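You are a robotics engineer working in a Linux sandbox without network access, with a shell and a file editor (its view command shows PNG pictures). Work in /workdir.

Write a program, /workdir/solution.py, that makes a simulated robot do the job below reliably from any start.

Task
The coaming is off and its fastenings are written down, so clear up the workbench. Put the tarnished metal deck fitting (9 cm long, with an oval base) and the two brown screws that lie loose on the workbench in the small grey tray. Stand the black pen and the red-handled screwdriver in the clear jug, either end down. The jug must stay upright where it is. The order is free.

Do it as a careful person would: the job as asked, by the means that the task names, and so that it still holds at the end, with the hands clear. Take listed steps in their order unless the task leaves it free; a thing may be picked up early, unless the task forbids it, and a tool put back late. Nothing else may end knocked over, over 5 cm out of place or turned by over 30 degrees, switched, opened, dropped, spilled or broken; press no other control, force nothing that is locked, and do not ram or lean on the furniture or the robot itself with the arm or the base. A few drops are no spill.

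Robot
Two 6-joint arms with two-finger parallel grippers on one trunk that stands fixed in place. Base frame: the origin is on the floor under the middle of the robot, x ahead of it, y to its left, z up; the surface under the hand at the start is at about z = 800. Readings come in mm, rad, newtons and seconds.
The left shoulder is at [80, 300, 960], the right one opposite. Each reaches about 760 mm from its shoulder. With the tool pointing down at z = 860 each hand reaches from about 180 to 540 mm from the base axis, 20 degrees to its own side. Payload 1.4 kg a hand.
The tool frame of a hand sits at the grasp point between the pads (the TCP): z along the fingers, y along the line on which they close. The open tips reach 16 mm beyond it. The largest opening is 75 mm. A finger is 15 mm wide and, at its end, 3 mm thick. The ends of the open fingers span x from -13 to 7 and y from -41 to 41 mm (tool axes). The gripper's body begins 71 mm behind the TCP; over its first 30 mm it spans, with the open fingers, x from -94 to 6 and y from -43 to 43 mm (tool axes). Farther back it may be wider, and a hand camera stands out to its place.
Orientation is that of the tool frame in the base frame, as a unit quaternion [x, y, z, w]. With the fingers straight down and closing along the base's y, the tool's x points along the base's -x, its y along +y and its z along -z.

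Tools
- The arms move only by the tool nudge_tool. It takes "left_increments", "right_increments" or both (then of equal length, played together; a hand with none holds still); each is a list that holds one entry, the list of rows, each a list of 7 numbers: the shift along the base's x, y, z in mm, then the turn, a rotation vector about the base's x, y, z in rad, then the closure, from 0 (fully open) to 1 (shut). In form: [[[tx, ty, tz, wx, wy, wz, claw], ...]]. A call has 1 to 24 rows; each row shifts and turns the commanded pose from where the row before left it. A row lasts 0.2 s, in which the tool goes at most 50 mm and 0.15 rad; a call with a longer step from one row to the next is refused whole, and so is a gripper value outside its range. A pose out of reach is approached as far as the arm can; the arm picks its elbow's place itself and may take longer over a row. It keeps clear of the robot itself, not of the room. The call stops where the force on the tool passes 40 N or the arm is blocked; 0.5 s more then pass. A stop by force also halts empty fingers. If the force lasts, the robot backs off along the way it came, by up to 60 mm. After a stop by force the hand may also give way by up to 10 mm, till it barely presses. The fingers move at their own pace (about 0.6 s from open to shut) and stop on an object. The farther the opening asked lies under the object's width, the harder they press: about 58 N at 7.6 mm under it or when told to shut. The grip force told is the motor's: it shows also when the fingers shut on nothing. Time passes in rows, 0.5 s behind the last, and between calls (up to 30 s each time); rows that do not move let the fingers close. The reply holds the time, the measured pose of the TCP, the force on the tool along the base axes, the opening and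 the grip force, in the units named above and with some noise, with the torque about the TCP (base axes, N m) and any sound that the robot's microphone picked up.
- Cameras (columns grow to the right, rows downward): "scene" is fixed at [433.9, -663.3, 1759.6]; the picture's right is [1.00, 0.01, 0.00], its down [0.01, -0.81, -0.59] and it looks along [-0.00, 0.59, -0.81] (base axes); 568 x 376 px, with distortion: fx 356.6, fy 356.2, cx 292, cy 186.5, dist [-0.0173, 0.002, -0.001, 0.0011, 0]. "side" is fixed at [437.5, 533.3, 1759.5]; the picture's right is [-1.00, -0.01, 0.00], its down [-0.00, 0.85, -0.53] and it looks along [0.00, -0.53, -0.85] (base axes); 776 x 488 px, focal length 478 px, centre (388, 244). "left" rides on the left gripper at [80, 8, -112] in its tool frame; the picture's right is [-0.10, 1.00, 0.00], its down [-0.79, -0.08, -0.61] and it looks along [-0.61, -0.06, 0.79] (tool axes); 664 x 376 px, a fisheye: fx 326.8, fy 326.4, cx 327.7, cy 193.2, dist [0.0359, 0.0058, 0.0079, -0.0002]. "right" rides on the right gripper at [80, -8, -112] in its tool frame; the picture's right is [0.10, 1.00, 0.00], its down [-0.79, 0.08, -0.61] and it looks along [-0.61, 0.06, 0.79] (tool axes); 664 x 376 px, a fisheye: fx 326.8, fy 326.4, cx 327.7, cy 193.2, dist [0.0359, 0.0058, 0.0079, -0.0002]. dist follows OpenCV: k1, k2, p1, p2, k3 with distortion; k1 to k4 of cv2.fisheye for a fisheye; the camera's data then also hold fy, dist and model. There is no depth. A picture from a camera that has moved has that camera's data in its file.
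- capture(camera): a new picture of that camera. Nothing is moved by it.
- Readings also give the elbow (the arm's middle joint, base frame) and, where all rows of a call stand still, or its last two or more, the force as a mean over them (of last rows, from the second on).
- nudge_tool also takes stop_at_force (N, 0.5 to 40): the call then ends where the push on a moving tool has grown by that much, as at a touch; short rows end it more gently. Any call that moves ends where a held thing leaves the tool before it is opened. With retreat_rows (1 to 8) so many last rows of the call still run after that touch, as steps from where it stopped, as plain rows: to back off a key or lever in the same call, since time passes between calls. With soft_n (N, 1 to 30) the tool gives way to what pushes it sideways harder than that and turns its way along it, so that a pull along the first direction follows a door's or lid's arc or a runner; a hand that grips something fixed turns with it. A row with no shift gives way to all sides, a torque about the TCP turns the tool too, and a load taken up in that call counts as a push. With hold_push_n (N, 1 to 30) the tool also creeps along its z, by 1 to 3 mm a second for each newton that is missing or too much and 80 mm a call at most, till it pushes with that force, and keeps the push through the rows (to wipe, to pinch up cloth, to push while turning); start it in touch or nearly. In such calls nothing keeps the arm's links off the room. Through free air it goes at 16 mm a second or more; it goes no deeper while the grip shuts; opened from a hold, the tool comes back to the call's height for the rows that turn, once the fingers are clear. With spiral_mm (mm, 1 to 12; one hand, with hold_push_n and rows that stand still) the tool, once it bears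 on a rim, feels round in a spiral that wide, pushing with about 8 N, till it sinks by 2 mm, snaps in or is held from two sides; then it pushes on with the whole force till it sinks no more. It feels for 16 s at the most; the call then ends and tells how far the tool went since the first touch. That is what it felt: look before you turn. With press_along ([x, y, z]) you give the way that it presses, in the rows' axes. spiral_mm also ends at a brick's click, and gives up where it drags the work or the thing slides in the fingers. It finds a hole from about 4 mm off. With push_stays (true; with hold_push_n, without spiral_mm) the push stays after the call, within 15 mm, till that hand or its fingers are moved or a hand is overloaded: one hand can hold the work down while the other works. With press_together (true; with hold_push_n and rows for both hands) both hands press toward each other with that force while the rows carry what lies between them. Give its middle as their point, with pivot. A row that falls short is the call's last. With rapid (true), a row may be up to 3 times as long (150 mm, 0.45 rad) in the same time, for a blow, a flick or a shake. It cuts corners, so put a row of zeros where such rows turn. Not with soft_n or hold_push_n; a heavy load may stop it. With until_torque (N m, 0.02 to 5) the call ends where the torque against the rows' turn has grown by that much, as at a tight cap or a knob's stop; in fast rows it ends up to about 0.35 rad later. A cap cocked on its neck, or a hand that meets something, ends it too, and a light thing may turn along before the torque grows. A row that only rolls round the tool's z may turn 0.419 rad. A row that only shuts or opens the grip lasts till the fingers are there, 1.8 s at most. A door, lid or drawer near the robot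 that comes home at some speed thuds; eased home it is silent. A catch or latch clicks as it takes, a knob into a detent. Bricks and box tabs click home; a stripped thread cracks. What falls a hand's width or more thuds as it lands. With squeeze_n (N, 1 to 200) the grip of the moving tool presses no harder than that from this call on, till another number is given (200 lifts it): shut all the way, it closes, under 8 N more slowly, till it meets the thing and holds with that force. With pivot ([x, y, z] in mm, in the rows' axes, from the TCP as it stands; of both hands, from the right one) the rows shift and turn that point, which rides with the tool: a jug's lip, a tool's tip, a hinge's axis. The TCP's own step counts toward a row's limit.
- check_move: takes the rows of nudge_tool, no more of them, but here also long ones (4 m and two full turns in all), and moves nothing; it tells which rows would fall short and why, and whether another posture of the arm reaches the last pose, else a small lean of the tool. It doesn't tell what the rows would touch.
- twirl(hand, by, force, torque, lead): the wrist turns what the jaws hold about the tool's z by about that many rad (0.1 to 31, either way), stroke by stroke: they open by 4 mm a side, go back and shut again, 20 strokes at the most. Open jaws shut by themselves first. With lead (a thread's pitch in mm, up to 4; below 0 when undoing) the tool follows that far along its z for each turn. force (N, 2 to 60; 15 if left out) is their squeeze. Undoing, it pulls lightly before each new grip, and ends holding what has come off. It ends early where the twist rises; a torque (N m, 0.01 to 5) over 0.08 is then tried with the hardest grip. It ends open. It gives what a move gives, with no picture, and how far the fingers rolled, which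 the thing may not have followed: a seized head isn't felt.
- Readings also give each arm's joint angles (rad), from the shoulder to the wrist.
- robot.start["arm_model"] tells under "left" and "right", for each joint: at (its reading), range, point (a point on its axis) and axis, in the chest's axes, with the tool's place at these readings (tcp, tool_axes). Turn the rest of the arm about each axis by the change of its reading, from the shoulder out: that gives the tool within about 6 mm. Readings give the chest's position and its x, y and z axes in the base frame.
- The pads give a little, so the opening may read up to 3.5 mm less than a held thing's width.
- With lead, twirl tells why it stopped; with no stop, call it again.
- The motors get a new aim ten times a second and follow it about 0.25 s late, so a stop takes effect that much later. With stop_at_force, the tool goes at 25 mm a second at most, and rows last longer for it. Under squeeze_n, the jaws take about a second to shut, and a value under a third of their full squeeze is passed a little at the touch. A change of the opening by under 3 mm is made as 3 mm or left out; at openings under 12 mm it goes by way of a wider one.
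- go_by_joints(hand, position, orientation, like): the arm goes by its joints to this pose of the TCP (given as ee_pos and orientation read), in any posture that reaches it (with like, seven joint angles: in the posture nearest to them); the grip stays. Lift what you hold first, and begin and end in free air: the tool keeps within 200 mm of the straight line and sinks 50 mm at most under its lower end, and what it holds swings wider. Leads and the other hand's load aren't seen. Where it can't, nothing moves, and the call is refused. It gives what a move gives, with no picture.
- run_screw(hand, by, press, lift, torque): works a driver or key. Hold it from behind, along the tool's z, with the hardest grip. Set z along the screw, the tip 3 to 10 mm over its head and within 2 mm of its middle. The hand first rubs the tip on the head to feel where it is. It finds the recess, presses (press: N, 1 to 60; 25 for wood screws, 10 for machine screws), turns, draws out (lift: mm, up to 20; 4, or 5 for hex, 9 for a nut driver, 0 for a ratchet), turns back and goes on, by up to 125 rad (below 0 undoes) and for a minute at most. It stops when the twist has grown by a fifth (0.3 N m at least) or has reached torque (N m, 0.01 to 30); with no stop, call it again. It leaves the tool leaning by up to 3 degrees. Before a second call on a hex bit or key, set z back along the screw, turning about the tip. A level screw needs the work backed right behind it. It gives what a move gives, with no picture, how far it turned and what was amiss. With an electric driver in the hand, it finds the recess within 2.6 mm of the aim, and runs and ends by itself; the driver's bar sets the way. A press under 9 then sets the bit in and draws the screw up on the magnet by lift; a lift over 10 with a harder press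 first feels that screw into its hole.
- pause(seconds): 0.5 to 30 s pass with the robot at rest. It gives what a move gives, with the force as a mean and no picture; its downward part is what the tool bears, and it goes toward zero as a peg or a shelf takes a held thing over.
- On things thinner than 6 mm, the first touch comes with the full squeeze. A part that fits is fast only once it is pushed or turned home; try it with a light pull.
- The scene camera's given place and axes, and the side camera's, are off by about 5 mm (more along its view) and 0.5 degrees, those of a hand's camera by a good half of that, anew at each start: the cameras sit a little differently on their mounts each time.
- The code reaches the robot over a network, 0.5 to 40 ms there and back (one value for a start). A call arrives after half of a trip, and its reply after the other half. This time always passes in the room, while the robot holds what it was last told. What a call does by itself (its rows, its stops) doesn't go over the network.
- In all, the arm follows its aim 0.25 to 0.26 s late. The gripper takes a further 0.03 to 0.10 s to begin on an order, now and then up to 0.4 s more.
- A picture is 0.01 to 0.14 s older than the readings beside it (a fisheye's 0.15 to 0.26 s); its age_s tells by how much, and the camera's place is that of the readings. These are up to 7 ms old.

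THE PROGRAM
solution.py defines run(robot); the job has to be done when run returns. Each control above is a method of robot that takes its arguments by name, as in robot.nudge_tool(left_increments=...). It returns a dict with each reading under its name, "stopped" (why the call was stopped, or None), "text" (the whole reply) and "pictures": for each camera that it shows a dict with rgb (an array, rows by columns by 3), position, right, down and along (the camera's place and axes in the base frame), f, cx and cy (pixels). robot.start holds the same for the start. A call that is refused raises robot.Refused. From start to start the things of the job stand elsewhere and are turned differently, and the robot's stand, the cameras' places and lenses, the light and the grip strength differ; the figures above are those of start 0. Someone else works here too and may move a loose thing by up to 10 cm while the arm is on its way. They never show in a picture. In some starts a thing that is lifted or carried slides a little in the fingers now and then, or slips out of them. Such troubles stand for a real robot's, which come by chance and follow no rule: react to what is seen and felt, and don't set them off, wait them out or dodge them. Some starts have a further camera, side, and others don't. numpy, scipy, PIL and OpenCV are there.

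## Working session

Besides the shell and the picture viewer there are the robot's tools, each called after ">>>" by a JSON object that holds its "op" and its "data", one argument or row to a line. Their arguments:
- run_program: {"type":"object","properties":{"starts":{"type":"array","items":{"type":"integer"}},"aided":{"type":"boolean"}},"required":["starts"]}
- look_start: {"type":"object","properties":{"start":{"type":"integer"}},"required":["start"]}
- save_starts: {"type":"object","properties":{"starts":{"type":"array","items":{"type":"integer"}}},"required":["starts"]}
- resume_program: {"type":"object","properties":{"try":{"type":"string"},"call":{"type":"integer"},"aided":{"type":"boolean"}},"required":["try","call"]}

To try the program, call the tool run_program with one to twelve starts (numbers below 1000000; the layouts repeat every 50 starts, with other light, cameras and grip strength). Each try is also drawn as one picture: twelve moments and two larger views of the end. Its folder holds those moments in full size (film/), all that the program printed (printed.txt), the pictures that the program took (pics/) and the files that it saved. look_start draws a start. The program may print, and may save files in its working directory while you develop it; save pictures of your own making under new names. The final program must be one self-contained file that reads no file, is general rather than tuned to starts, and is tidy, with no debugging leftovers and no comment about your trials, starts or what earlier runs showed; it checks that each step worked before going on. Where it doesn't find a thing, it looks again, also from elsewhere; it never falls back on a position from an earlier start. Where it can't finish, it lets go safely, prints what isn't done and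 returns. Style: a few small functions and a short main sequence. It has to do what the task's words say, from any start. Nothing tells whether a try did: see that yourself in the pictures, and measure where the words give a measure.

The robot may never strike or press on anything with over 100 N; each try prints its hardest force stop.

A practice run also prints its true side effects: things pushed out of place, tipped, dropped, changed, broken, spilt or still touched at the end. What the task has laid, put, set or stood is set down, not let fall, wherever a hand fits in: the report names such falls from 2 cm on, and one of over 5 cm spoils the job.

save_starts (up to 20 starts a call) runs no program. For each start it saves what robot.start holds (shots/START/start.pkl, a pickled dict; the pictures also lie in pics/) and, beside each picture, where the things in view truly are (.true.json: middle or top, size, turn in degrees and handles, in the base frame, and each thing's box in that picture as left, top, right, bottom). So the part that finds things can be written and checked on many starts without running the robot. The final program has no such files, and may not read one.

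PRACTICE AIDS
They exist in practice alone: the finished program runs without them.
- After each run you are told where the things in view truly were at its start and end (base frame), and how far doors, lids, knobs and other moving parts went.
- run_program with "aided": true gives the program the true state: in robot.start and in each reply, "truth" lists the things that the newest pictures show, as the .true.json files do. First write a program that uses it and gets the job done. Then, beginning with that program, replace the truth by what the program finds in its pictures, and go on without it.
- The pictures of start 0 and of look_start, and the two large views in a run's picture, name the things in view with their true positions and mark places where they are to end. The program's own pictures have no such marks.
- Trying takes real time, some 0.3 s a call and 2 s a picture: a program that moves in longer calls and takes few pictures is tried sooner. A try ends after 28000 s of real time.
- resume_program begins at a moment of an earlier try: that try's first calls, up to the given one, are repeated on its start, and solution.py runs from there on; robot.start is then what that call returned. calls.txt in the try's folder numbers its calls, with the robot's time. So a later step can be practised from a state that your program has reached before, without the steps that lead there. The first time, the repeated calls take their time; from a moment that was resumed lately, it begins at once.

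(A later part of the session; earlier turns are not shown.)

>>> {"op": "run_program", "data": {
  "starts": [254,304,255,278,280,206,208,217,224,279,271,210],
  "aided": true
}}

```text
start 254: the program ran to its end; ended at 446 s after 254 calls; force stops 0; side effects: none; picture: runs/034_start254/film.png
truly, at the start (base frame, mm): red screwdriver middle [433.0, -294.0, 813.0], turned -149.0 degrees; measuring jug middle [645.0, -50.0, 872.0], turned 0.0 degrees; black pen middle [704.0, -274.0, 806.0], turned 54.0 degrees; old bronze screw middle [429.0, 89.0, 805.0], turned -80.0 degrees; screw tray middle [552.0, 194.0, 816.0], turned 94.0 degrees; old bronze screw middle [434.0, 291.0, 805.0], turned 173.0 degrees; fairlead middle [704.0, 210.0, 820.0], turned -131.0 degrees; spare pack release button middle [573.0, -390.0, 825.0], slid to -0.0 (shut 0.0, open 4.0); battery pack middle [630.0, -390.0, 822.0], turned 180.0 degrees; wooden wedge middle [670.0, 340.0, 809.0], turned -180.0 degrees; wooden wedge middle [670.0, 386.0, 809.0], turned -180.0 degrees; wooden wedge middle [670.0, 432.0, 809.0], turned -180.0 degrees; battery charger middle [660.0, -535.0, 824.0], turned 90.0 degrees; aft toe rail middle [788.0, 293.0, 819.0], turned 90.0 degrees; forward toe rail middle [788.0, -352.0, 819.0], turned 90.0 degrees; battery charger cord middle [658.0, -657.0, 811.0]
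truly, at the end (base frame, mm): red screwdriver middle [648.0, -28.0, 869.0], turned -124.0 degrees; measuring jug middle [645.0, -50.0, 872.0], turned 0.0 degrees; black pen middle [663.0, -61.0, 868.0], turned -24.0 degrees; old bronze screw middle [538.0, 209.0, 807.0], turned 5.0 degrees; screw tray middle [555.0, 188.0, 816.0], turned 94.0 degrees; old bronze screw middle [545.0, 223.0, 809.0], turned -179.0 degrees; fairlead middle [559.0, 175.0, 824.0], turned 140.0 degrees; spare pack release button middle [573.0, -390.0, 825.0], slid to -0.0 (shut 0.0, open 4.0); battery pack middle [630.0, -390.0, 822.0], turned 180.0 degrees; wooden wedge middle [670.0, 432.0, 809.0], turned -180.0 degrees; wooden wedge middle [670.0, 386.0, 809.0], turned -180.0 degrees; battery charger middle [660.0, -535.0, 824.0], turned 90.0 degrees; wooden wedge middle [670.0, 340.0, 809.0], turned -180.0 degrees
truly, parts that move: spare pack release button slides from 0 (shut) to 4 (open) mm: -0 at the start, -0 to -0 on the way, -0 at the end

start 304: the program ran to its end; ended at 394 s after 227 calls; force stops 0; side effects: none; picture: runs/034_start304/film.png
truly, at the start (base frame, mm): red screwdriver middle [433.0, -294.0, 813.0], turned -149.0 degrees; measuring jug middle [645.0, -50.0, 872.0], turned 0.0 degrees; black pen middle [704.0, -274.0, 806.0], turned 54.0 degrees; old bronze screw middle [429.0, 89.0, 805.0], turned -80.0 degrees; screw tray middle [552.0, 194.0, 816.0], turned 94.0 degrees; old bronze screw middle [434.0, 291.0, 805.0], turned 173.0 degrees; fairlead middle [704.0, 210.0, 820.0], turned -131.0 degrees; spare pack release button middle [573.0, -390.0, 825.0], slid to -0.0 (shut 0.0, open 4.0); battery pack middle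 [630.0, -390.0, 822.0], turned 180.0 degrees; wooden wedge middle [670.0, 340.0, 809.0], turned -180.0 degrees; wooden wedge middle [670.0, 386.0, 809.0], turned -180.0 degrees; wooden wedge middle [670.0, 432.0, 809.0], turned -180.0 degrees; battery charger middle [660.0, -535.0, 824.0], turned 90.0 degrees; aft toe rail middle [788.0, 293.0, 819.0], turned 90.0 degrees; forward toe rail middle [788.0, -352.0, 819.0], turned 90.0 degrees; battery charger cord middle [658.0, -657.0, 811.0]
truly, at the end (base frame, mm): red screwdriver middle [653.0, -54.0, 868.0], turned 171.0 degrees; measuring jug middle [645.0, -50.0, 872.0], turned 0.0 degrees; black pen middle [643.0, -21.0, 868.0], turned 70.0 degrees; old bronze screw middle [532.0, 226.0, 808.0], turned 13.0 degrees; screw tray middle [554.0, 193.0, 816.0], turned 94.0 degrees; old bronze screw middle [542.0, 217.0, 808.0], turned -166.0 degrees; fairlead middle [559.0, 175.0, 824.0], turned 145.0 degrees; spare pack release button middle [573.0, -390.0, 825.0], slid to -0.0 (shut 0.0, open 4.0); battery pack middle [630.0, -390.0, 822.0], turned 180.0 degrees; wooden wedge middle [670.0, 432.0, 809.0], turned -180.0 degrees; wooden wedge middle [670.0, 386.0, 809.0], turned -180.0 degrees; battery charger middle [660.0, -535.0, 824.0], turned 90.0 degrees; wooden wedge middle [670.0, 340.0, 809.0], turned -180.0 degrees
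truly, parts that move: spare pack release button slides from 0 (shut) to 4 (open) mm: -0 at the start, -0 to -0 on the way, -0 at the end

start 255: the program ran to its end; ended at 482 s after 265 calls; force stops 0; side effects: none; picture: runs/034_start255/film.png
truly, at the start (base frame, mm): red screwdriver middle [503.0, -213.0, 813.0], turned -91.0 degrees; measuring jug middle [595.0, 0.0, 872.0], turned 0.0 degrees; black pen middle [645.0, -109.0, 806.0], turned 153.0 degrees; old bronze screw middle [544.0, 146.0, 805.0], turned -65.0 degrees; screw tray middle [577.0, 282.0, 816.0], turned 131.0 degrees; old bronze screw middle [405.0, 165.0, 805.0], turned -126.0 degrees; fairlead middle [663.0, 121.0, 820.0], turned 37.0 degrees; spare pack release button middle [523.0, -340.0, 825.0], slid to -0.0 (shut 0.0, open 4.0); battery pack middle [580.0, -340.0, 822.0], turned 180.0 degrees; wooden wedge middle [620.0, 390.0, 809.0], turned -180.0 degrees; wooden wedge middle [620.0, 436.0, 809.0], turned -180.0 degrees; wooden wedge middle [620.0, 482.0, 809.0], turned -180.0 degrees; battery charger middle [610.0, -485.0, 824.0], turned 90.0 degrees; forward toe rail middle [738.0, -302.0, 819.0], turned 90.0 degrees; aft toe rail middle [738.0, 343.0, 819.0], turned 90.0 degrees; battery charger cord middle [608.0, -607.0, 811.0]
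truly, at the end (base frame, mm): red screwdriver middle [602.0, -22.0, 870.0], turned 135.0 degrees; measuring jug middle [595.0, 0.0, 872.0], turned 0.0 degrees; black pen middle [591.0, 27.0, 868.0], turned 68.0 degrees; screw tray middle [577.0, 282.0, 816.0], turned 131.0 degrees; fairlead middle [577.0, 278.0, 828.0], turned -35.0 degrees; spare pack release button middle [523.0, -340.0, 825.0], slid to -0.0 (shut 0.0, open 4.0); battery pack middle [580.0, -340.0, 822.0], turned 180.0 degrees; wooden wedge middle [620.0, 436.0, 809.0], turned -180.0 degrees; battery charger middle [610.0, -485.0, 824.0], turned 90.0 degrees; wooden wedge middle [620.0, 482.0, 809.0], turned -180.0 degrees; wooden wedge middle [620.0, 390.0, 809.0], turned -180.0 degrees; battery charger plug middle [595.0, -648.0, 875.0], turned -180.0 degrees; battery charger cord middle [608.0, -607.0, 811.0]
truly, parts that move: spare pack release button slides from 0 (shut) to 4 (open) mm: -0 at the start, -0 to -0 on the way, -0 at the end
the screwdriver isn't in the fingers

start 278: the program ran to its end; ended at 501 s after 278 calls; force stops 0; side effects: none; picture: runs/034_start278/film.png
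truly, at the start (base frame, mm): red screwdriver middle [402.0, -368.0, 813.0], turned -134.0 degrees; measuring jug middle [441.0, -103.0, 872.0], turned 150.0 degrees; black pen middle [635.0, -136.0, 806.0], turned 79.0 degrees; old bronze screw middle [430.0, 79.0, 805.0], turned -30.0 degrees; screw tray middle [467.0, 192.0, 816.0], turned 18.0 degrees; old bronze screw middle [327.0, 292.0, 805.0], turned 17.0 degrees; fairlead middle [652.0, 210.0, 820.0], turned 150.0 degrees; spare pack release button middle [523.0, -390.0, 825.0], slid to -0.0 (shut 0.0, open 4.0); battery pack middle [580.0, -390.0, 822.0], turned 180.0 degrees; wooden wedge middle [620.0, 340.0, 809.0], turned -180.0 degrees; wooden wedge middle [620.0, 386.0, 809.0], turned -180.0 degrees; wooden wedge middle [620.0, 432.0, 809.0], turned -180.0 degrees; battery charger middle [610.0, -535.0, 824.0], turned 90.0 degrees; aft toe rail middle [738.0, 293.0, 819.0], turned 90.0 degrees; forward toe rail middle [738.0, -352.0, 819.0], turned 90.0 degrees; sanding block middle [805.0, 310.0, 815.0], turned 92.0 degrees
truly, at the end (base frame, mm): red screwdriver middle [488.0, -123.0, 869.0], turned 125.0 degrees; measuring jug middle [442.0, -103.0, 872.0], turned 150.0 degrees; black pen middle [460.0, -81.0, 868.0], turned 63.0 degrees; screw tray middle [467.0, 192.0, 816.0], turned 18.0 degrees; old bronze screw middle [501.0, 218.0, 808.0], turned -76.0 degrees; fairlead middle [463.0, 195.0, 829.0], turned -150.0 degrees; spare pack release button middle [523.0, -390.0, 825.0], slid to -0.0 (shut 0.0, open 4.0); battery pack middle [580.0, -390.0, 822.0], turned 180.0 degrees; wooden wedge middle [620.0, 432.0, 809.0], turned -180.0 degrees; wooden wedge middle [620.0, 386.0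, 809.0], turned -180.0 degrees; battery charger middle [610.0, -535.0, 824.0], turned 90.0 degrees; wooden wedge middle [620.0, 340.0, 809.0], turned -180.0 degrees; battery charger plug middle [595.0, -698.0, 875.0], turned -180.0 degrees; battery charger cord middle [608.0, -657.0, 811.0]
truly, parts that move: spare pack release button slides from 0 (shut) to 4 (open) mm: -0 at the start, -0 to -0 on the way, -0 at the end
the screwdriver has slipped out

start 280: the program ran to its end; ended at 494 s after 282 calls; force stops 0; side effects: none; picture: runs/034_start280/film.png
truly, at the start (base frame, mm): red screwdriver middle [413.0, -343.0, 813.0], turned -148.0 degrees; measuring jug middle [645.0, -150.0, 872.0], turned 0.0 degrees; black pen middle [611.0, -380.0, 806.0], turned 51.0 degrees; old bronze screw middle [650.0, 87.0, 805.0], turned 139.0 degrees; screw tray middle [517.0, 233.0, 816.0], turned -160.0 degrees; old bronze screw middle [492.0, 95.0, 805.0], turned 78.0 degrees; fairlead middle [564.0, 39.0, 820.0], turned -90.0 degrees; spare pack release button middle [573.0, -490.0, 825.0], slid to -0.0 (shut 0.0, open 4.0); wooden wedge middle [670.0, 286.0, 809.0], turned -180.0 degrees; wooden wedge middle [670.0, 332.0, 809.0], turned -180.0 degrees; wooden wedge middle [670.0, 240.0, 809.0], turned -180.0 degrees; battery pack middle [630.0, -490.0, 822.0], turned 180.0 degrees; aft toe rail middle [788.0, 193.0, 819.0], turned 90.0 degrees; forward toe rail middle [788.0, -452.0, 819.0], turned 90.0 degrees; battery charger middle [660.0, -635.0, 824.0], turned 90.0 degrees
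truly, at the end (base frame, mm): red screwdriver middle [657.0, -158.0, 869.0], turned 157.0 degrees; measuring jug middle [645.0, -150.0, 872.0], turned 0.0 degrees; black pen middle [643.0, -122.0, 867.0], turned 78.0 degrees; old bronze screw middle [541.0, 258.0, 811.0], turned -161.0 degrees; screw tray middle [514.0, 232.0, 816.0], turned -160.0 degrees; old bronze screw middle [543.0, 258.0, 809.0], turned 98.0 degrees; fairlead middle [508.0, 223.0, 824.0], turned 0.0 degrees; spare pack release button middle [573.0, -490.0, 825.0], slid to -0.0 (shut 0.0, open 4.0); battery pack middle [630.0, -490.0, 822.0], turned 180.0 degrees; wooden wedge middle [670.0, 332.0, 809.0], turned -180.0 degrees; wooden wedge middle [670.0, 286.0, 809.0], turned -180.0 degrees
truly, parts that move: spare pack release button slides from 0 (shut) to 4 (open) mm: -0 at the start, -0 to -0 on the way, -0 at the end
the fitting isn't in the fingers
the fitting isn't in the fingers

start 206: the program ran to its end; ended at 359 s after 204 calls; force stops 0; side effects: none; picture: runs/034_start206/film.png
truly, at the start (base frame, mm): red screwdriver middle [376.0, -241.0, 813.0], turned 127.0 degrees; measuring jug middle [618.0, -182.0, 872.0], turned 5.0 degrees; black pen middle [487.0, -167.0, 806.0], turned 108.0 degrees; old bronze screw middle [422.0, 140.0, 805.0], turned -161.0 degrees; screw tray middle [465.0, 286.0, 816.0], turned 156.0 degrees; old bronze screw middle [445.0, 183.0, 805.0], turned 64.0 degrees; fairlead middle [712.0, 164.0, 820.0], turned 43.0 degrees; spare pack release button middle [573.0, -390.0, 825.0], slid to -0.0 (shut 0.0, open 4.0); battery pack middle [630.0, -390.0, 822.0], turned 180.0 degrees; wooden wedge middle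 [670.0, 340.0, 809.0], turned -180.0 degrees; wooden wedge middle [670.0, 386.0, 809.0], turned -180.0 degrees; wooden wedge middle [670.0, 432.0, 809.0], turned -180.0 degrees; battery charger middle [660.0, -535.0, 824.0], turned 90.0 degrees; aft toe rail middle [788.0, 293.0, 819.0], turned 90.0 degrees; forward toe rail middle [788.0, -352.0, 819.0], turned 90.0 degrees; battery charger cord middle [658.0, -657.0, 811.0]
truly, at the end (base frame, mm): red screwdriver middle [627.0, -195.0, 869.0], turned 151.0 degrees; measuring jug middle [618.0, -182.0, 872.0], turned 5.0 degrees; black pen middle [622.0, -159.0, 868.0], turned 41.0 degrees; old bronze screw middle [430.0, 288.0, 809.0], turned 153.0 degrees; screw tray middle [466.0, 287.0, 816.0], turned 156.0 degrees; old bronze screw middle [432.0, 297.0, 808.0], turned -31.0 degrees; fairlead middle [478.0, 296.0, 829.0], turned 5.0 degrees; spare pack release button middle [573.0, -390.0, 825.0], slid to -0.0 (shut 0.0, open 4.0); battery pack middle [630.0, -390.0, 822.0], turned 180.0 degrees; wooden wedge middle [670.0, 432.0, 809.0], turned -180.0 degrees; wooden wedge middle [670.0, 386.0, 809.0], turned -180.0 degrees; wooden wedge middle [670.0, 340.0, 809.0], turned -180.0 degrees; battery charger middle [660.0, -535.0, 824.0], turned 90.0 degrees
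truly, parts that move: spare pack release button slides from 0 (shut) to 4 (open) mm: -0 at the start, -0 to -0 on the way, -0 at the end

start 208: the program ran to its end; ended at 407 s after 232 calls; force stops 0; side effects: none; picture: runs/034_start208/film.png
truly, at the start (base frame, mm): red screwdriver middle [438.0, -203.0, 813.0], turned -84.0 degrees; measuring jug middle [539.0, -31.0, 872.0], turned 89.0 degrees; black pen middle [602.0, -178.0, 806.0], turned -157.0 degrees; old bronze screw middle [454.0, 95.0, 805.0], turned -150.0 degrees; screw tray middle [446.0, 327.0, 816.0], turned -127.0 degrees; old bronze screw middle [340.0, 257.0, 805.0], turned -122.0 degrees; fairlead middle [672.0, 146.0, 820.0], turned -78.0 degrees; spare pack release button middle [523.0, -390.0, 825.0], slid to -0.0 (shut 0.0, open 4.0); battery pack middle [580.0, -390.0, 822.0], turned 180.0 degrees; wooden wedge middle [620.0, 340.0, 809.0], turned -180.0 degrees; wooden wedge middle [620.0, 386.0, 809.0], turned -180.0 degrees; wooden wedge middle [620.0, 432.0, 809.0], turned -180.0 degrees; battery charger middle [610.0, -535.0, 824.0], turned 90.0 degrees; aft toe rail middle [738.0, 293.0, 819.0], turned 90.0 degrees; forward toe rail middle [738.0, -352.0, 819.0], turned 90.0 degrees; sanding block middle [805.0, 310.0, 815.0], turned 92.0 degrees
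truly, at the end (base frame, mm): red screwdriver middle [548.0, -21.0, 868.0], turned -109.0 degrees; measuring jug middle [539.0, -31.0, 872.0], turned 89.0 degrees; black pen middle [570.0, -55.0, 868.0], turned -21.0 degrees; old bronze screw middle [457.0, 367.0, 809.0], turned 155.0 degrees; screw tray middle [444.0, 324.0, 816.0], turned -127.0 degrees; old bronze screw middle [454.0, 357.0, 807.0], turned 158.0 degrees; fairlead middle [432.0, 319.0, 824.0], turned 52.0 degrees; spare pack release button middle [523.0, -390.0, 825.0], slid to -0.0 (shut 0.0, open 4.0); battery pack middle [580.0, -390.0, 822.0], turned 180.0 degrees; wooden wedge middle [620.0, 432.0, 809.0], turned -180.0 degrees; wooden wedge middle [620.0, 386.0, 809.0], turned -180.0 degrees; battery charger middle [610.0, -535.0, 824.0], turned 90.0 degrees; wooden wedge middle [620.0, 340.0, 809.0], turned -180.0 degrees; battery charger plug middle [595.0, -698.0, 875.0], turned -180.0 degrees; battery charger cord middle [608.0, -657.0, 811.0]
truly, parts that move: spare pack release button slides from 0 (shut) to 4 (open) mm: -0 at the start, -0 to -0 on the way, -0 at the end

start 217: the program ran to its end; ended at 362 s after 205 calls; force stops 0; side effects: none; picture: runs/034_start217/film.png
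truly, at the start (base frame, mm): red screwdriver middle [365.0, -174.0, 813.0], turned 164.0 degrees; measuring jug middle [595.0, -50.0, 872.0], turned 0.0 degrees; black pen middle [518.0, -257.0, 806.0], turned -133.0 degrees; old bronze screw middle [543.0, 111.0, 805.0], turned 119.0 degrees; screw tray middle [476.0, 279.0, 816.0], turned 0.0 degrees; old bronze screw middle [300.0, 116.0, 805.0], turned -30.0 degrees; fairlead middle [651.0, 104.0, 820.0], turned 43.0 degrees; spare pack release button middle [523.0, -390.0, 825.0], slid to -0.0 (shut 0.0, open 4.0); battery pack middle [580.0, -390.0, 822.0], turned 180.0 degrees; wooden wedge middle [620.0, 340.0, 809.0], turned -180.0 degrees; wooden wedge middle [620.0, 386.0, 809.0], turned -180.0 degrees; wooden wedge middle [620.0, 432.0, 809.0], turned -180.0 degrees; battery charger middle [610.0, -535.0, 824.0], turned 90.0 degrees; aft toe rail middle [738.0, 293.0, 819.0], turned 90.0 degrees; forward toe rail middle [738.0, -352.0, 819.0], turned 90.0 degrees; sanding block middle [805.0, 310.0, 815.0], turned 92.0 degrees
truly, at the end (base frame, mm): red screwdriver middle [605.0, -53.0, 868.0], turned 168.0 degrees; measuring jug middle [594.0, -50.0, 872.0], turned 0.0 degrees; black pen middle [591.0, -19.0, 868.0], turned 60.0 degrees; old bronze screw middle [509.0, 296.0, 808.0], turned 176.0 degrees; screw tray middle [473.0, 275.0, 816.0], turned 0.0 degrees; fairlead middle [488.0, 270.0, 829.0], turned 2.0 degrees; spare pack release button middle [523.0, -390.0, 825.0], slid to -0.0 (shut 0.0, open 4.0); battery pack middle [580.0, -390.0, 822.0], turned 180.0 degrees; wooden wedge middle [620.0, 432.0, 809.0], turned -180.0 degrees; battery charger middle [610.0, -535.0, 824.0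], turned 90.0 degrees; wooden wedge middle [620.0, 386.0, 809.0], turned -180.0 degrees; wooden wedge middle [620.0, 340.0, 809.0], turned -180.0 degrees; battery charger plug middle [595.0, -698.0, 875.0], turned -180.0 degrees; battery charger cord middle [608.0, -657.0, 811.0]
truly, parts that move: spare pack release button slides from 0 (shut) to 4 (open) mm: -0 at the start, -0 to -0 on the way, -0 at the end

start 224: the program ran to its end; ended at 393 s after 226 calls; force stops 0; side effects: none; picture: runs/034_start224/film.png
truly, at the start (base frame, mm): red screwdriver middle [402.0, -326.0, 813.0], turned -100.0 degrees; measuring jug middle [558.0, -60.0, 872.0], turned -166.0 degrees; black pen middle [611.0, -208.0, 806.0], turned -42.0 degrees; old bronze screw middle [432.0, 121.0, 805.0], turned 171.0 degrees; screw tray middle [483.0, 290.0, 816.0], turned 10.0 degrees; old bronze screw middle [365.0, 106.0, 805.0], turned 44.0 degrees; fairlead middle [671.0, 120.0, 820.0], turned -63.0 degrees; spare pack release button middle [573.0, -390.0, 825.0], slid to -0.0 (shut 0.0, open 4.0); battery pack middle [630.0, -390.0, 822.0], turned 180.0 degrees; wooden wedge middle [670.0, 340.0, 809.0], turned -180.0 degrees; wooden wedge middle [670.0, 386.0, 809.0], turned -180.0 degrees; wooden wedge middle [670.0, 432.0, 809.0], turned -180.0 degrees; battery charger middle [660.0, -535.0, 824.0], turned 90.0 degrees; aft toe rail middle [788.0, 293.0, 819.0], turned 90.0 degrees; forward toe rail middle [788.0, -352.0, 819.0], turned 90.0 degrees; battery charger cord middle [658.0, -657.0, 811.0]
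truly, at the end (base frame, mm): red screwdriver middle [600.0, -59.0, 868.0], turned -177.0 degrees; measuring jug middle [558.0, -60.0, 872.0], turned -166.0 degrees; black pen middle [581.0, -25.0, 868.0], turned 84.0 degrees; old bronze screw middle [520.0, 315.0, 809.0], turned 136.0 degrees; screw tray middle [481.0, 291.0, 816.0], turned 10.0 degrees; old bronze screw middle [511.0, 316.0, 808.0], turned -95.0 degrees; fairlead middle [478.0, 288.0, 824.0], turned -27.0 degrees; spare pack release button middle [573.0, -390.0, 825.0], slid to -0.0 (shut 0.0, open 4.0); battery pack middle [630.0, -390.0, 822.0], turned 180.0 degrees; wooden wedge middle [670.0, 432.0, 809.0], turned -180.0 degrees; wooden wedge middle [670.0, 386.0, 809.0], turned -180.0 degrees; wooden wedge middle [670.0, 340.0, 809.0], turned -180.0 degrees; battery charger middle [660.0, -535.0, 824.0], turned 90.0 degrees
truly, parts that move: spare pack release button slides from 0 (shut) to 4 (open) mm: -0 at the start, -0 to -0 on the way, -0 at the end

start 279: the program ran to its end; ended at 635 s after 346 calls; force stops 0; side effects: none; picture: runs/034_start279/film.png
truly, at the start (base frame, mm): red screwdriver middle [496.0, -92.0, 813.0], turned 156.0 degrees; measuring jug middle [647.0, -162.0, 872.0], turned 98.0 degrees; black pen middle [507.0, -388.0, 806.0], turned -89.0 degrees; old bronze screw middle [524.0, 163.0, 805.0], turned 149.0 degrees; screw tray middle [485.0, 320.0, 816.0], turned 58.0 degrees; old bronze screw middle [365.0, 206.0, 805.0], turned -31.0 degrees; fairlead middle [620.0, 66.0, 820.0], turned -124.0 degrees; spare pack release button middle [573.0, -390.0, 825.0], slid to -0.0 (shut 0.0, open 4.0); battery pack middle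 [630.0, -390.0, 822.0], turned 180.0 degrees; wooden wedge middle [670.0, 340.0, 809.0], turned -180.0 degrees; wooden wedge middle [670.0, 386.0, 809.0], turned -180.0 degrees; wooden wedge middle [670.0, 432.0, 809.0], turned -180.0 degrees; battery charger middle [660.0, -535.0, 824.0], turned 90.0 degrees; forward toe rail middle [788.0, -352.0, 819.0], turned 90.0 degrees; aft toe rail middle [788.0, 293.0, 819.0], turned 90.0 degrees; battery charger cord middle [658.0, -657.0, 811.0]
truly, at the end (base frame, mm): red screwdriver middle [673.0, -187.0, 869.0], turned 153.0 degrees; measuring jug middle [647.0, -161.0, 872.0], turned 98.0 degrees; black pen middle [675.0, -160.0, 867.0], turned 17.0 degrees; old bronze screw middle [491.0, 348.0, 808.0], turned 136.0 degrees; screw tray middle [483.0, 316.0, 816.0], turned 57.0 degrees; old bronze screw middle [493.0, 357.0, 809.0], turned -45.0 degrees; fairlead middle [476.0, 314.0, 827.0], turned -100.0 degrees; spare pack release button middle [573.0, -390.0, 825.0], slid to -0.0 (shut 0.0, open 4.0); battery pack middle [630.0, -390.0, 822.0], turned 180.0 degrees; wooden wedge middle [670.0, 432.0, 809.0], turned -180.0 degrees; wooden wedge middle [670.0, 386.0, 809.0], turned -180.0 degrees; wooden wedge middle [670.0, 340.0, 809.0], turned -180.0 degrees; battery charger middle [660.0, -535.0, 824.0], turned 90.0 degrees
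truly, parts that move: spare pack release button slides from 0 (shut) to 4 (open) mm: -0 at the start, -0 to -0 on the way, -0 at the end
the pen has slipped out
the screwdriver isn't in the fingers
the pen has slipped out

start 271: the program ran to its end; ended at 411 s after 232 calls; force stops 0; side effects: none; picture: runs/034_start271/film.png
truly, at the start (base frame, mm): red screwdriver middle [382.0, -302.0, 813.0], turned -118.0 degrees; measuring jug middle [633.0, -54.0, 872.0], turned 81.0 degrees; black pen middle [384.0, -166.0, 806.0], turned 155.0 degrees; old bronze screw middle [466.0, 212.0, 805.0], turned 30.0 degrees; screw tray middle [591.0, 280.0, 816.0], turned -19.0 degrees; old bronze screw middle [399.0, 116.0, 805.0], turned 168.0 degrees; fairlead middle [503.0, 75.0, 820.0], turned 2.0 degrees; spare pack release button middle [523.0, -340.0, 825.0], slid to -0.0 (shut 0.0, open 4.0); battery pack middle [580.0, -340.0, 822.0], turned 180.0 degrees; wooden wedge middle [620.0, 390.0, 809.0], turned -180.0 degrees; wooden wedge middle [620.0, 436.0, 809.0], turned -180.0 degrees; wooden wedge middle [620.0, 482.0, 809.0], turned -180.0 degrees; battery charger middle [610.0, -485.0, 824.0], turned 90.0 degrees; forward toe rail middle [738.0, -302.0, 819.0], turned 90.0 degrees; aft toe rail middle [738.0, 343.0, 819.0], turned 90.0 degrees; battery charger cord middle [608.0, -607.0, 811.0]
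truly, at the end (base frame, mm): red screwdriver middle [662.0, -73.0, 870.0], turned 178.0 degrees; measuring jug middle [633.0, -54.0, 872.0], turned 82.0 degrees; black pen middle [645.0, -41.0, 868.0], turned 67.0 degrees; old bronze screw middle [554.0, 264.0, 807.0], turned -24.0 degrees; screw tray middle [593.0, 282.0, 816.0], turned -19.0 degrees; old bronze screw middle [561.0, 281.0, 809.0], turned 156.0 degrees; fairlead middle [599.0, 281.0, 824.0], turned -40.0 degrees; spare pack release button middle [523.0, -340.0, 825.0], slid to -0.0 (shut 0.0, open 4.0); battery pack middle [580.0, -340.0, 822.0], turned 180.0 degrees; wooden wedge middle [620.0, 436.0, 809.0], turned -180.0 degrees; wooden wedge middle [620.0, 482.0, 809.0], turned -180.0 degrees; battery charger middle [610.0, -485.0, 824.0], turned 90.0 degrees; wooden wedge middle [620.0, 390.0, 809.0], turned -180.0 degrees; battery charger plug middle [595.0, -648.0, 875.0], turned -180.0 degrees; battery charger cord middle [608.0, -607.0, 811.0]
truly, parts that move: spare pack release button slides from 0 (shut) to 4 (open) mm: -0 at the start, -0 to -0 on the way, -0 at the end

start 210: the program ran to its end; ended at 387 s after 222 calls; force stops 0; side effects: none; picture: runs/034_start210/film.png
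truly, at the start (base frame, mm): red screwdriver middle [388.0, -166.0, 813.0], turned 125.0 degrees; measuring jug middle [596.0, -90.0, 872.0], turned -86.0 degrees; black pen middle [478.0, -331.0, 806.0], turned -112.0 degrees; old bronze screw middle [401.0, 83.0, 805.0], turned -24.0 degrees; screw tray middle [529.0, 194.0, 816.0], turned 103.0 degrees; old bronze screw middle [348.0, 225.0, 805.0], turned 3.0 degrees; fairlead middle [666.0, 235.0, 820.0], turned -72.0 degrees; spare pack release button middle [523.0, -340.0, 825.0], slid to -0.0 (shut 0.0, open 4.0); battery pack middle [580.0, -340.0, 822.0], turned 180.0 degrees; wooden wedge middle [620.0, 390.0, 809.0], turned -180.0 degrees; wooden wedge middle [620.0, 436.0, 809.0], turned -180.0 degrees; wooden wedge middle [620.0, 482.0, 809.0], turned -180.0 degrees; battery charger middle [610.0, -485.0, 824.0], turned 90.0 degrees; forward toe rail middle [738.0, -302.0, 819.0], turned 90.0 degrees; aft toe rail middle [738.0, 343.0, 819.0], turned 90.0 degrees; battery charger cord middle [608.0, -607.0, 811.0]
truly, at the end (base frame, mm): red screwdriver middle [621.0, -81.0, 869.0], turned 162.0 degrees; measuring jug middle [596.0, -90.0, 872.0], turned -86.0 degrees; black pen middle [594.0, -38.0, 866.0], turned 100.0 degrees; old bronze screw middle [502.0, 236.0, 807.0], turned 48.0 degrees; screw tray middle [529.0, 194.0, 816.0], turned 103.0 degrees; old bronze screw middle [502.0, 202.0, 807.0], turned -19.0 degrees; fairlead middle [544.0, 193.0, 824.0], turned -75.0 degrees; spare pack release button middle [523.0, -340.0, 825.0], slid to -0.0 (shut 0.0, open 4.0); battery pack middle [580.0, -340.0, 822.0], turned 180.0 degrees; wooden wedge middle [620.0, 436.0, 809.0], turned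 -180.0 degrees; battery charger middle [610.0, -485.0, 824.0], turned 90.0 degrees; wooden wedge middle [620.0, 482.0, 809.0], turned -180.0 degrees; wooden wedge middle [620.0, 390.0, 809.0], turned -180.0 degrees; battery charger plug middle [595.0, -648.0, 875.0], turned -180.0 degrees; battery charger cord middle [608.0, -607.0, 811.0]
truly, parts that move: spare pack release button slides from 0 (shut) to 4 (open) mm: -0 at the start, -0 to -0 on the way, -0 at the end
```

```bash
cd /workdir; python3 ev.py $(cd runs; ls -d 034_*) | grep -v LAG | cut -c1-140
```

```text
== 034_start206
 148.6 plan_put InTray (431,294,819|h-22 t5 l-11) 7.1 clear 17
 156.6   touch high 8.0 miss [-0.2 -2.1] [-0.5  0.4  0. ] Fz 4.7 w 3.7
 197.3 plan_put InTray (449,292,832|h0 t32 l-12) 11.9 clear 11
 206.3   touch high 6.1 miss [6.7 1.3] [ 0.4 -2.   0.1] Fz 2.8 w 11.8
 357.7 end cpu 125
== 034_start208
 153.3 plan_put InTray (446,356,819|h-32 t3 l15) 6.9 clear 16
 161.5   touch high 7.0 miss [0.3 0.8] [ 0.4 -0.5  0.3] Fz 4.5 w 3.6
 200.2   held v20 fitting w 11.6 true centre in planned frame [ 9. -7. 13.]
 200.2 plan_put InTray (428,305,825|h39 t38 l5) 7.6 clear 8
 209.7   touch high 6.2 miss [4.3 1.1] [ 0.5 -1.3  0.2] Fz 3.5 w 11.2
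 406.1 end cpu 136
== 034_start210
 189.6   route free 7 (7,120)
 195.6   held v19 fitting w 29.1 true centre in planned frame [14.  1. 16.]
 195.6 plan_put InTray (526,201,824|h-89 t36 l7) 7.9 clear 9
 203.7   touch high 28.3 miss [ 4.2 -0.7] [-0.6 -0.8 -0.1] Fz 3.2 w 12.0
 209.9   held v20 fitting w 12.0 true centre in planned frame [ 5. -6.  4.]
 209.9 plan_put InTray (527,201,825|h-95 t35 l6) 7.7 clear 9
 218.1   touch high 29.0 miss [ 2.7 -2.2] [-0.9 -0.6 -0.2] Fz 4.2 w 12.0
 224.4   held v21 fitting w 12.0 true centre in planned frame [ 8. -7.  3.]
 224.4 plan_put InTray (527,201,823|h-91 t36 l6) 8.0 clear 8
 232.5   touch high 30.8 miss [ 5.1 -2.3] [-1.  -1.1 -0.4] Fz 3.5 w 12.0
 385.7 find tray v26 0.54 (530,194|103) off(1,0,0) z816 
 385.7 end cpu 132
== 034_start217
 119.5    MOVED screw tray [478. 274. 816.] by 5
 164.4    MOVED screw tray [473. 275. 816.] by 5
 200.3 plan_put InTray (452,270,828|h-3 t36 l-9) 8.6 clear 8
 209.8   touch high 13.3 miss [14.   0.2] [-0.2 -3.1 -0.4] Fz 2.7 w 11.9
 361.2 end cpu 125
== 034_start224
 150.8 plan_put InTray (505,311,819|h-80 t0 l11) 7.2 clear 16
 159.0   touch high 6.3 miss [6.9 0.6] [-0.2 -1.7 -0. ] Fz 4.4 w 3.7
 196.5 plan_put InTray (462,289,830|h-24 t32 l11) 9.0 clear 9
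 207.3   touch high -0.9 miss [10.  -0.3] [ 0.  -2.6 -0.1] Fz 2.6 w 27.3
 392.0 end cpu 129
== 034_start254
 124.6 find screw v16 0.75 (428,292|172) off(-6,1,-1) z805 reg 0.2deg 1.1mm
 168.1 plan_pick fitting left (687,196,821|h46 t40 l-18) open 74 InTray [25.6, 29.3]
 182.2   touch high 7.1 miss [ 2.2 -0.8] [ 0.1 -0.9 -0. ] Fz 6.3 w 75.0
 197.0 plan_put InTray (545,194,826|h-50 t37 l-18) 5.1 clear 10
 208.5   touch high -0.6 miss [ 5.5 -1.6] [-0.8 -1.2  0.1] Fz 3.5 w 29.0
 208.5    MOVED screw tray [555. 188. 816.] by 7
 224.4 find pen v20 1.37 (704,-273|53) off(0,1,179) z806 reg 0.4deg 2.0mm
 224.4 plan_pick pen right (671,-310,819|h54 t25 l-20) open 52 OnBench [1218.3, 27.7]
 236.2   touch high 7.3 miss [ 1.6 -0.3] [-0.1 -0.6 -0.2] Fz 5.0 w 51.8
 445.3 find tray v26 0.49 (553,188|95) off(-2,0,1) z816 
 445.3 end cpu 141
== 034_start255
  45.2 find screw v2 0.64 (399,162|54) off(-6,-3,0) z805 
 174.5   route free 9 (43,9)
 195.7   route free 8 (8,124)
 227.0   route free 13 (65,13)
 227.0 plan_pick pen right (636,-106,819|h-26 t28 l19) open 47 OnBench [2495.8, 24.7]
 241.3   touch high 6.3 miss [2.5 0.3] [-0.  -0.9  0.1] Fz 6.0 w 47.1
 248.2   route free 12 (12,69)
 394.8 TROUBLE pick the screwdriver isn't in the fingers
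 425.9 plan_put InJug (593,-20,928|h-48 t58 l-0) 5.8 clear 10
 438.2   touch high 6.6 miss [ 5.7 -2.1] [-1.1 -1.7 -0.2] Fz 3.5 w 25.2
 481.3 end cpu 156
== 034_start271
 410.3 end cpu 135
== 034_start278
 144.8 plan_put InTray (488,217,819|h-73 t6 l13) 7.0 clear 16
 153.0   touch high 9.4 miss [ 8. -1.] [-0.1 -1.9  0. ] Fz 4.2 w 4.0
 190.3 plan_put InTray (445,186,825|h26 t29 l-3) 8.8 clear 10
 199.6   touch high 7.1 miss [ 8.1 -1.3] [-0.  -1.7  0.5] Fz 1.5 w 29.7
 340.6 TEXT heard: thud
 343.6   held v24 screwdriver w 0.0 true centre in planned frame [  23.   81. -173.]
 349.3 TROUBLE put the screwdriver has slipped out
 387.9 find tray v25 0.55 (468,191|17) off(1,-1,-1) z816 
 499.8 find tray v39 0.55 (469,192|17) off(2,0,-1) z816 
 499.8 end cpu 178
== 034_start279
 116.3    MOVED screw tray [483. 316. 816.] by 4
 145.8 plan_put InTray (487,350,820|h-31 t11 l16) 7.0 clear 15
 154.1   touch high 7.8 miss [5.6 0.3] [ 0.1 -1.5  0. ] Fz 3.9 w 3.7
 241.8   held v21 pen w 0.0 true centre in planned frame [  50.   47. -113.]
 246.8 TROUBLE put the pen has slipped out
 272.6 TROUBLE pick the screwdriver isn't in the fingers
 349.6 plan_put InJug (669,-187,930|h-19 t62 l-0) 8.9 clear 8
 366.0   touch high -0.2 miss [5.2 0.9] [ 0.5 -1.8  0.5] Fz 3.8 w 25.3
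 468.8   held v40 pen w 0.0 true centre in planned frame [170. 183.  25.]
 475.0 TROUBLE put the pen has slipped out
 633.5 end cpu 241
== 034_start280
 128.3 find screw v16 0.67 (643,88|140) off(-7,1,1) z805 reg 0.4deg 3.3mm
 194.5 TROUBLE pick the fitting isn't in the fingers
 223.7 TROUBLE pick the fitting isn't in the fingers
 493.0 end cpu 157
== 034_start304
 166.3 plan_pick fitting left (684,197,821|h47 t40 l-18) open 74 InTray [21.6, 27.8]
 178.6   touch high 6.1 miss [1.3 0.7] [ 0.4 -0.3  0.4] Fz 4.7 w 74.8
 392.7 find tray v25 0.51 (551,193|95) off(-3,0,1) z816 
 392.7 end cpu 133
```

```bash
cd /workdir; for r in 280 255 279; do echo == $r; grep -B9 -A3 "isn't in the fingers" runs/034_start$r/events.txt | cut -c1-140; done; grep -A42 "plan_pick fitting" runs/034_start210/events.txt | head -44 | cut -c1-130
```

```text
== 280
 165.5 plan_pick fitting left (563,52,819|h-91 t27 l6) open 74 InTray [11.4, 17.2]
 174.3 find fitting v18 1.72 (570,39|95) off(6,0,5) z820 reg 0.5deg 1.5mm
 174.3 plan_pick fitting left (567,55,818|h-76 t29 l4) open 72 InTray [9.2, 16.0]
 188.0   touch high 1.1 miss [2.4 0.7] [-0.7 -0.5  0.2] Fz 5.2 w 71.9
 189.3   grip 40 -> w 40.0 f 0
 190.8   resink z 817.4
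 192.2   grip 0 -> w 27.3 f 60
 194.5 STOPPED stopped in row 7 (left hand): the held thing left the tool; the commanded pose is now the measured one
 194.5   rose w 0.0 z 878
 194.5 TROUBLE pick the fitting isn't in the fingers
 197.0   rose w 0.0 z 948
 197.0 plan_pick fitting left (567,55,819|h-80 t26 l6) open 74 InTray [10.9, 15.9]
 203.1    MOVED fairlead [570.  38. 820.] by 6
 203.1 find fitting v19 1.66 (574,39|115) off(4,1,2) z820 reg 0.5deg 0.9mm
 203.1 plan_pick fitting left (567,51,819|h-60 t27 l5) open 71 InTray [10.6, 15.2]
 216.2   touch high 0.9 miss [ 0.8 -2.1] [-0.4  0.2 -0.2] Fz 5.5 w 71.0
 217.5   grip 40 -> w 40.0 f 1
 219.0   resink z 817.0
 220.4   grip 0 -> w 27.3 f 60
 222.4 STOPPED stopped in row 7 (left hand): the held thing left the tool; the commanded pose is now the measured one
 223.7   rose w 0.0 z 902
 223.7 TROUBLE pick the fitting isn't in the fingers
 223.7 plan_pick fitting left (570,47,818|h-65 t29 l4) open 70 InTray [9.6, 15.3]
 229.6 find fitting v20 1.61 (576,39|123) off(3,1,1) z820 reg 0.2deg 0.3mm
 229.6 plan_pick fitting left (567,50,818|h-54 t29 l4) open 72 InTray [9.9, 15.1]
== 255
 365.8 plan_pick screwdriver left (381,87,818|h68 t-23 l-5) open 66 InJug [9.0, 30.3]
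 377.2 find screwdriver v24 1.18 (360,31|-111) off(-2,-0,0) z813 reg 0.3deg 0.7mm
 377.2 plan_pick screwdriver left (381,85,818|h72 t-23 l2) open 60 InJug [9.2, 30.2]
 388.5   touch high -2.1 miss [0.4 0.2] [-0.8  0.1 -0. ] Fz 6.2 w 59.9
 389.8   grip 31 -> w 30.9 f 0
 391.3   resink z 814.6
 392.7   grip 0 -> w 25.2 f 60
 394.8 STOPPED stopped in row 6 (left hand): the held thing left the tool; the commanded pose is now the measured one
 394.8   rose w 0.0 z 880
 394.8 TROUBLE pick the screwdriver isn't in the fingers
 394.8 plan_pick screwdriver left (381,86,818|h68 t-21 l2) open 64 InJug [8.8, 30.2]
 399.9    MOVED red screwdriver [364.  39. 813.] by 8
 399.9 find screwdriver v25 1.21 (362,40|-108) off(-2,1,-1) z813 reg 0.4deg 0.8mm
== 279
 246.8 TROUBLE put the pen has slipped out
 246.8 plan_pick screwdriver right (496,-91,817|h-21 t11 l1) open 61 OnBench [6448.5, 16.4]
 253.6 find screwdriver v22 1.10 (500,-93|155) off(4,-1,-1) z813 reg 0.2deg 1.2mm
 253.6 plan_pick screwdriver right (498,-92,817|h-25 t9 l1) open 62 OnBench [6241.5, 16.3]
 265.7   touch high -0.1 miss [1.8 0.1] [ 0.3 -0.3 -0.1] Fz 6.5 w 62.1
 267.0   grip 31 -> w 31.0 f 1
 268.5   resink z 816.2
 269.9   grip 0 -> w 0.0 f 40
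 272.6   rose w 0.0 z 885
 272.6 TROUBLE pick the screwdriver isn't in the fingers
 272.6 plan_pick screwdriver right (499,-93,817|h-25 t9 l1) open 64 OnBench [6251.0, 16.3]
 279.7    MOVED red screwdriver [ 490. -156.  813.] by 64
 279.7 find screwdriver v23 0.82 (494,-156|160) off(4,0,0) z813 reg 0.2deg 1.2mm
 159.9 plan_pick fitting left (657,241,822|h-61 t28 l18) open 74 InTray [22.6, 28.2]
 168.0 find fitting v18 1.45 (675,231|106) off(9,-4,-2) z820 reg 0.6deg 1.6mm
 168.0 plan_pick fitting left (665,245,818|h-40 t39 l6) open 74 InTray [21.3, 25.1]
 182.5   touch high 2.4 miss [ 2.2 -0.7] [-0.3 -0.3 -0.2] Fz 4.7 w 74.7
 184.0   grip 40 -> w 39.6 f 0
 185.6   resink z 818.8
 186.9   grip 0 -> w 29.1 f 55
 189.6   LAG [-15.   2. -46.] [0. 5. 0.]
 189.6   rose w 29.1 z 857
 189.6 plan_put InTray (529,200,825|h-97 t36 l10) 8.0 clear 8
 189.6   route free 7 (7,120)
 195.6    MOVED fairlead [590. 257. 979.] by 178
 195.6   held v19 fitting w 29.1 true centre in planned frame [14.  1. 16.]
 195.6 find tray v19 0.95 (528,193|103) off(-1,-1,0) z816 reg 0.2deg 0.3mm
 195.6 plan_put InTray (526,201,824|h-89 t36 l7) 7.9 clear 9
 203.7   touch high 28.3 miss [ 4.2 -0.7] [-0.6 -0.8 -0.1] Fz 3.2 w 12.0
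 203.7    MOVED fairlead [539. 190. 842.] by 137
 203.7   landed fitting true-est [7. 7. 6.] z 842.0 tilt 33
 204.9 plan_put InTray (526,201,824|h-88 t36 l7) 8.0 clear 9
 209.9    MOVED fairlead [588. 281. 946.] by 41
 209.9   held v20 fitting w 12.0 true centre in planned frame [ 5. -6.  4.]
 209.9 find tray v20 0.95 (529,193|103) off(0,-1,0) z816 reg 0.4deg 1.8mm
 209.9 plan_put InTray (527,201,825|h-95 t35 l6) 7.7 clear 9
 218.1   touch high 29.0 miss [ 2.7 -2.2] [-0.9 -0.6 -0.2] Fz 4.2 w 12.0
 218.1   landed fitting true-est [9. 8. 6.] z 843.0 tilt 35
 219.2 plan_put InTray (529,201,825|h-100 t35 l10) 7.6 clear 9
 224.4    MOVED fairlead [606. 260. 965.] by 21
 224.4   held v21 fitting w 12.0 true centre in planned frame [ 8. -7.  3.]
 224.4 find tray v21 0.92 (529,193|103) off(0,-1,0) z816 reg 0.1deg 0.9mm
 224.4 plan_put InTray (527,201,823|h-91 t36 l6) 8.0 clear 8
 232.5   touch high 30.8 miss [ 5.1 -2.3] [-1.  -1.1 -0.4] Fz 3.5 w 12.0
 232.5   landed fitting true-est [ 9. 10.  5.] z 843.0 tilt 38
 234.9   grip 26 -> w 25.8 f 0
 236.6   rose w 25.8 z 929
 236.6    MOVED old bronze screw [502. 236. 807.] by 16
 236.6    MOVED old bronze screw [502. 202. 807.] by 5
 236.6    MOVED fairlead [544. 193. 824.] by 19
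 236.6   after []
 236.6 plan_pick pen right (451,-384,817|h-118 t-16 l1) open 51 InJug [5.5, 17.8]
 249.3 find pen v22 1.45 (476,-332|69) off(-2,-1,1) z806 reg 0.4deg 1.3mm
 249.3 plan_pick pen right (455,-386,817|h-116 t-17 l-1) open 52 InJug [5.7, 16.9]
 260.9   touch high -1.8 miss [-0.4  0.4] [0.4 0.1 0.3] Fz 5.7 w 51.6
 262.2   grip 17 -> w 16.8 f 1
 263.7   resink z 815.0
```

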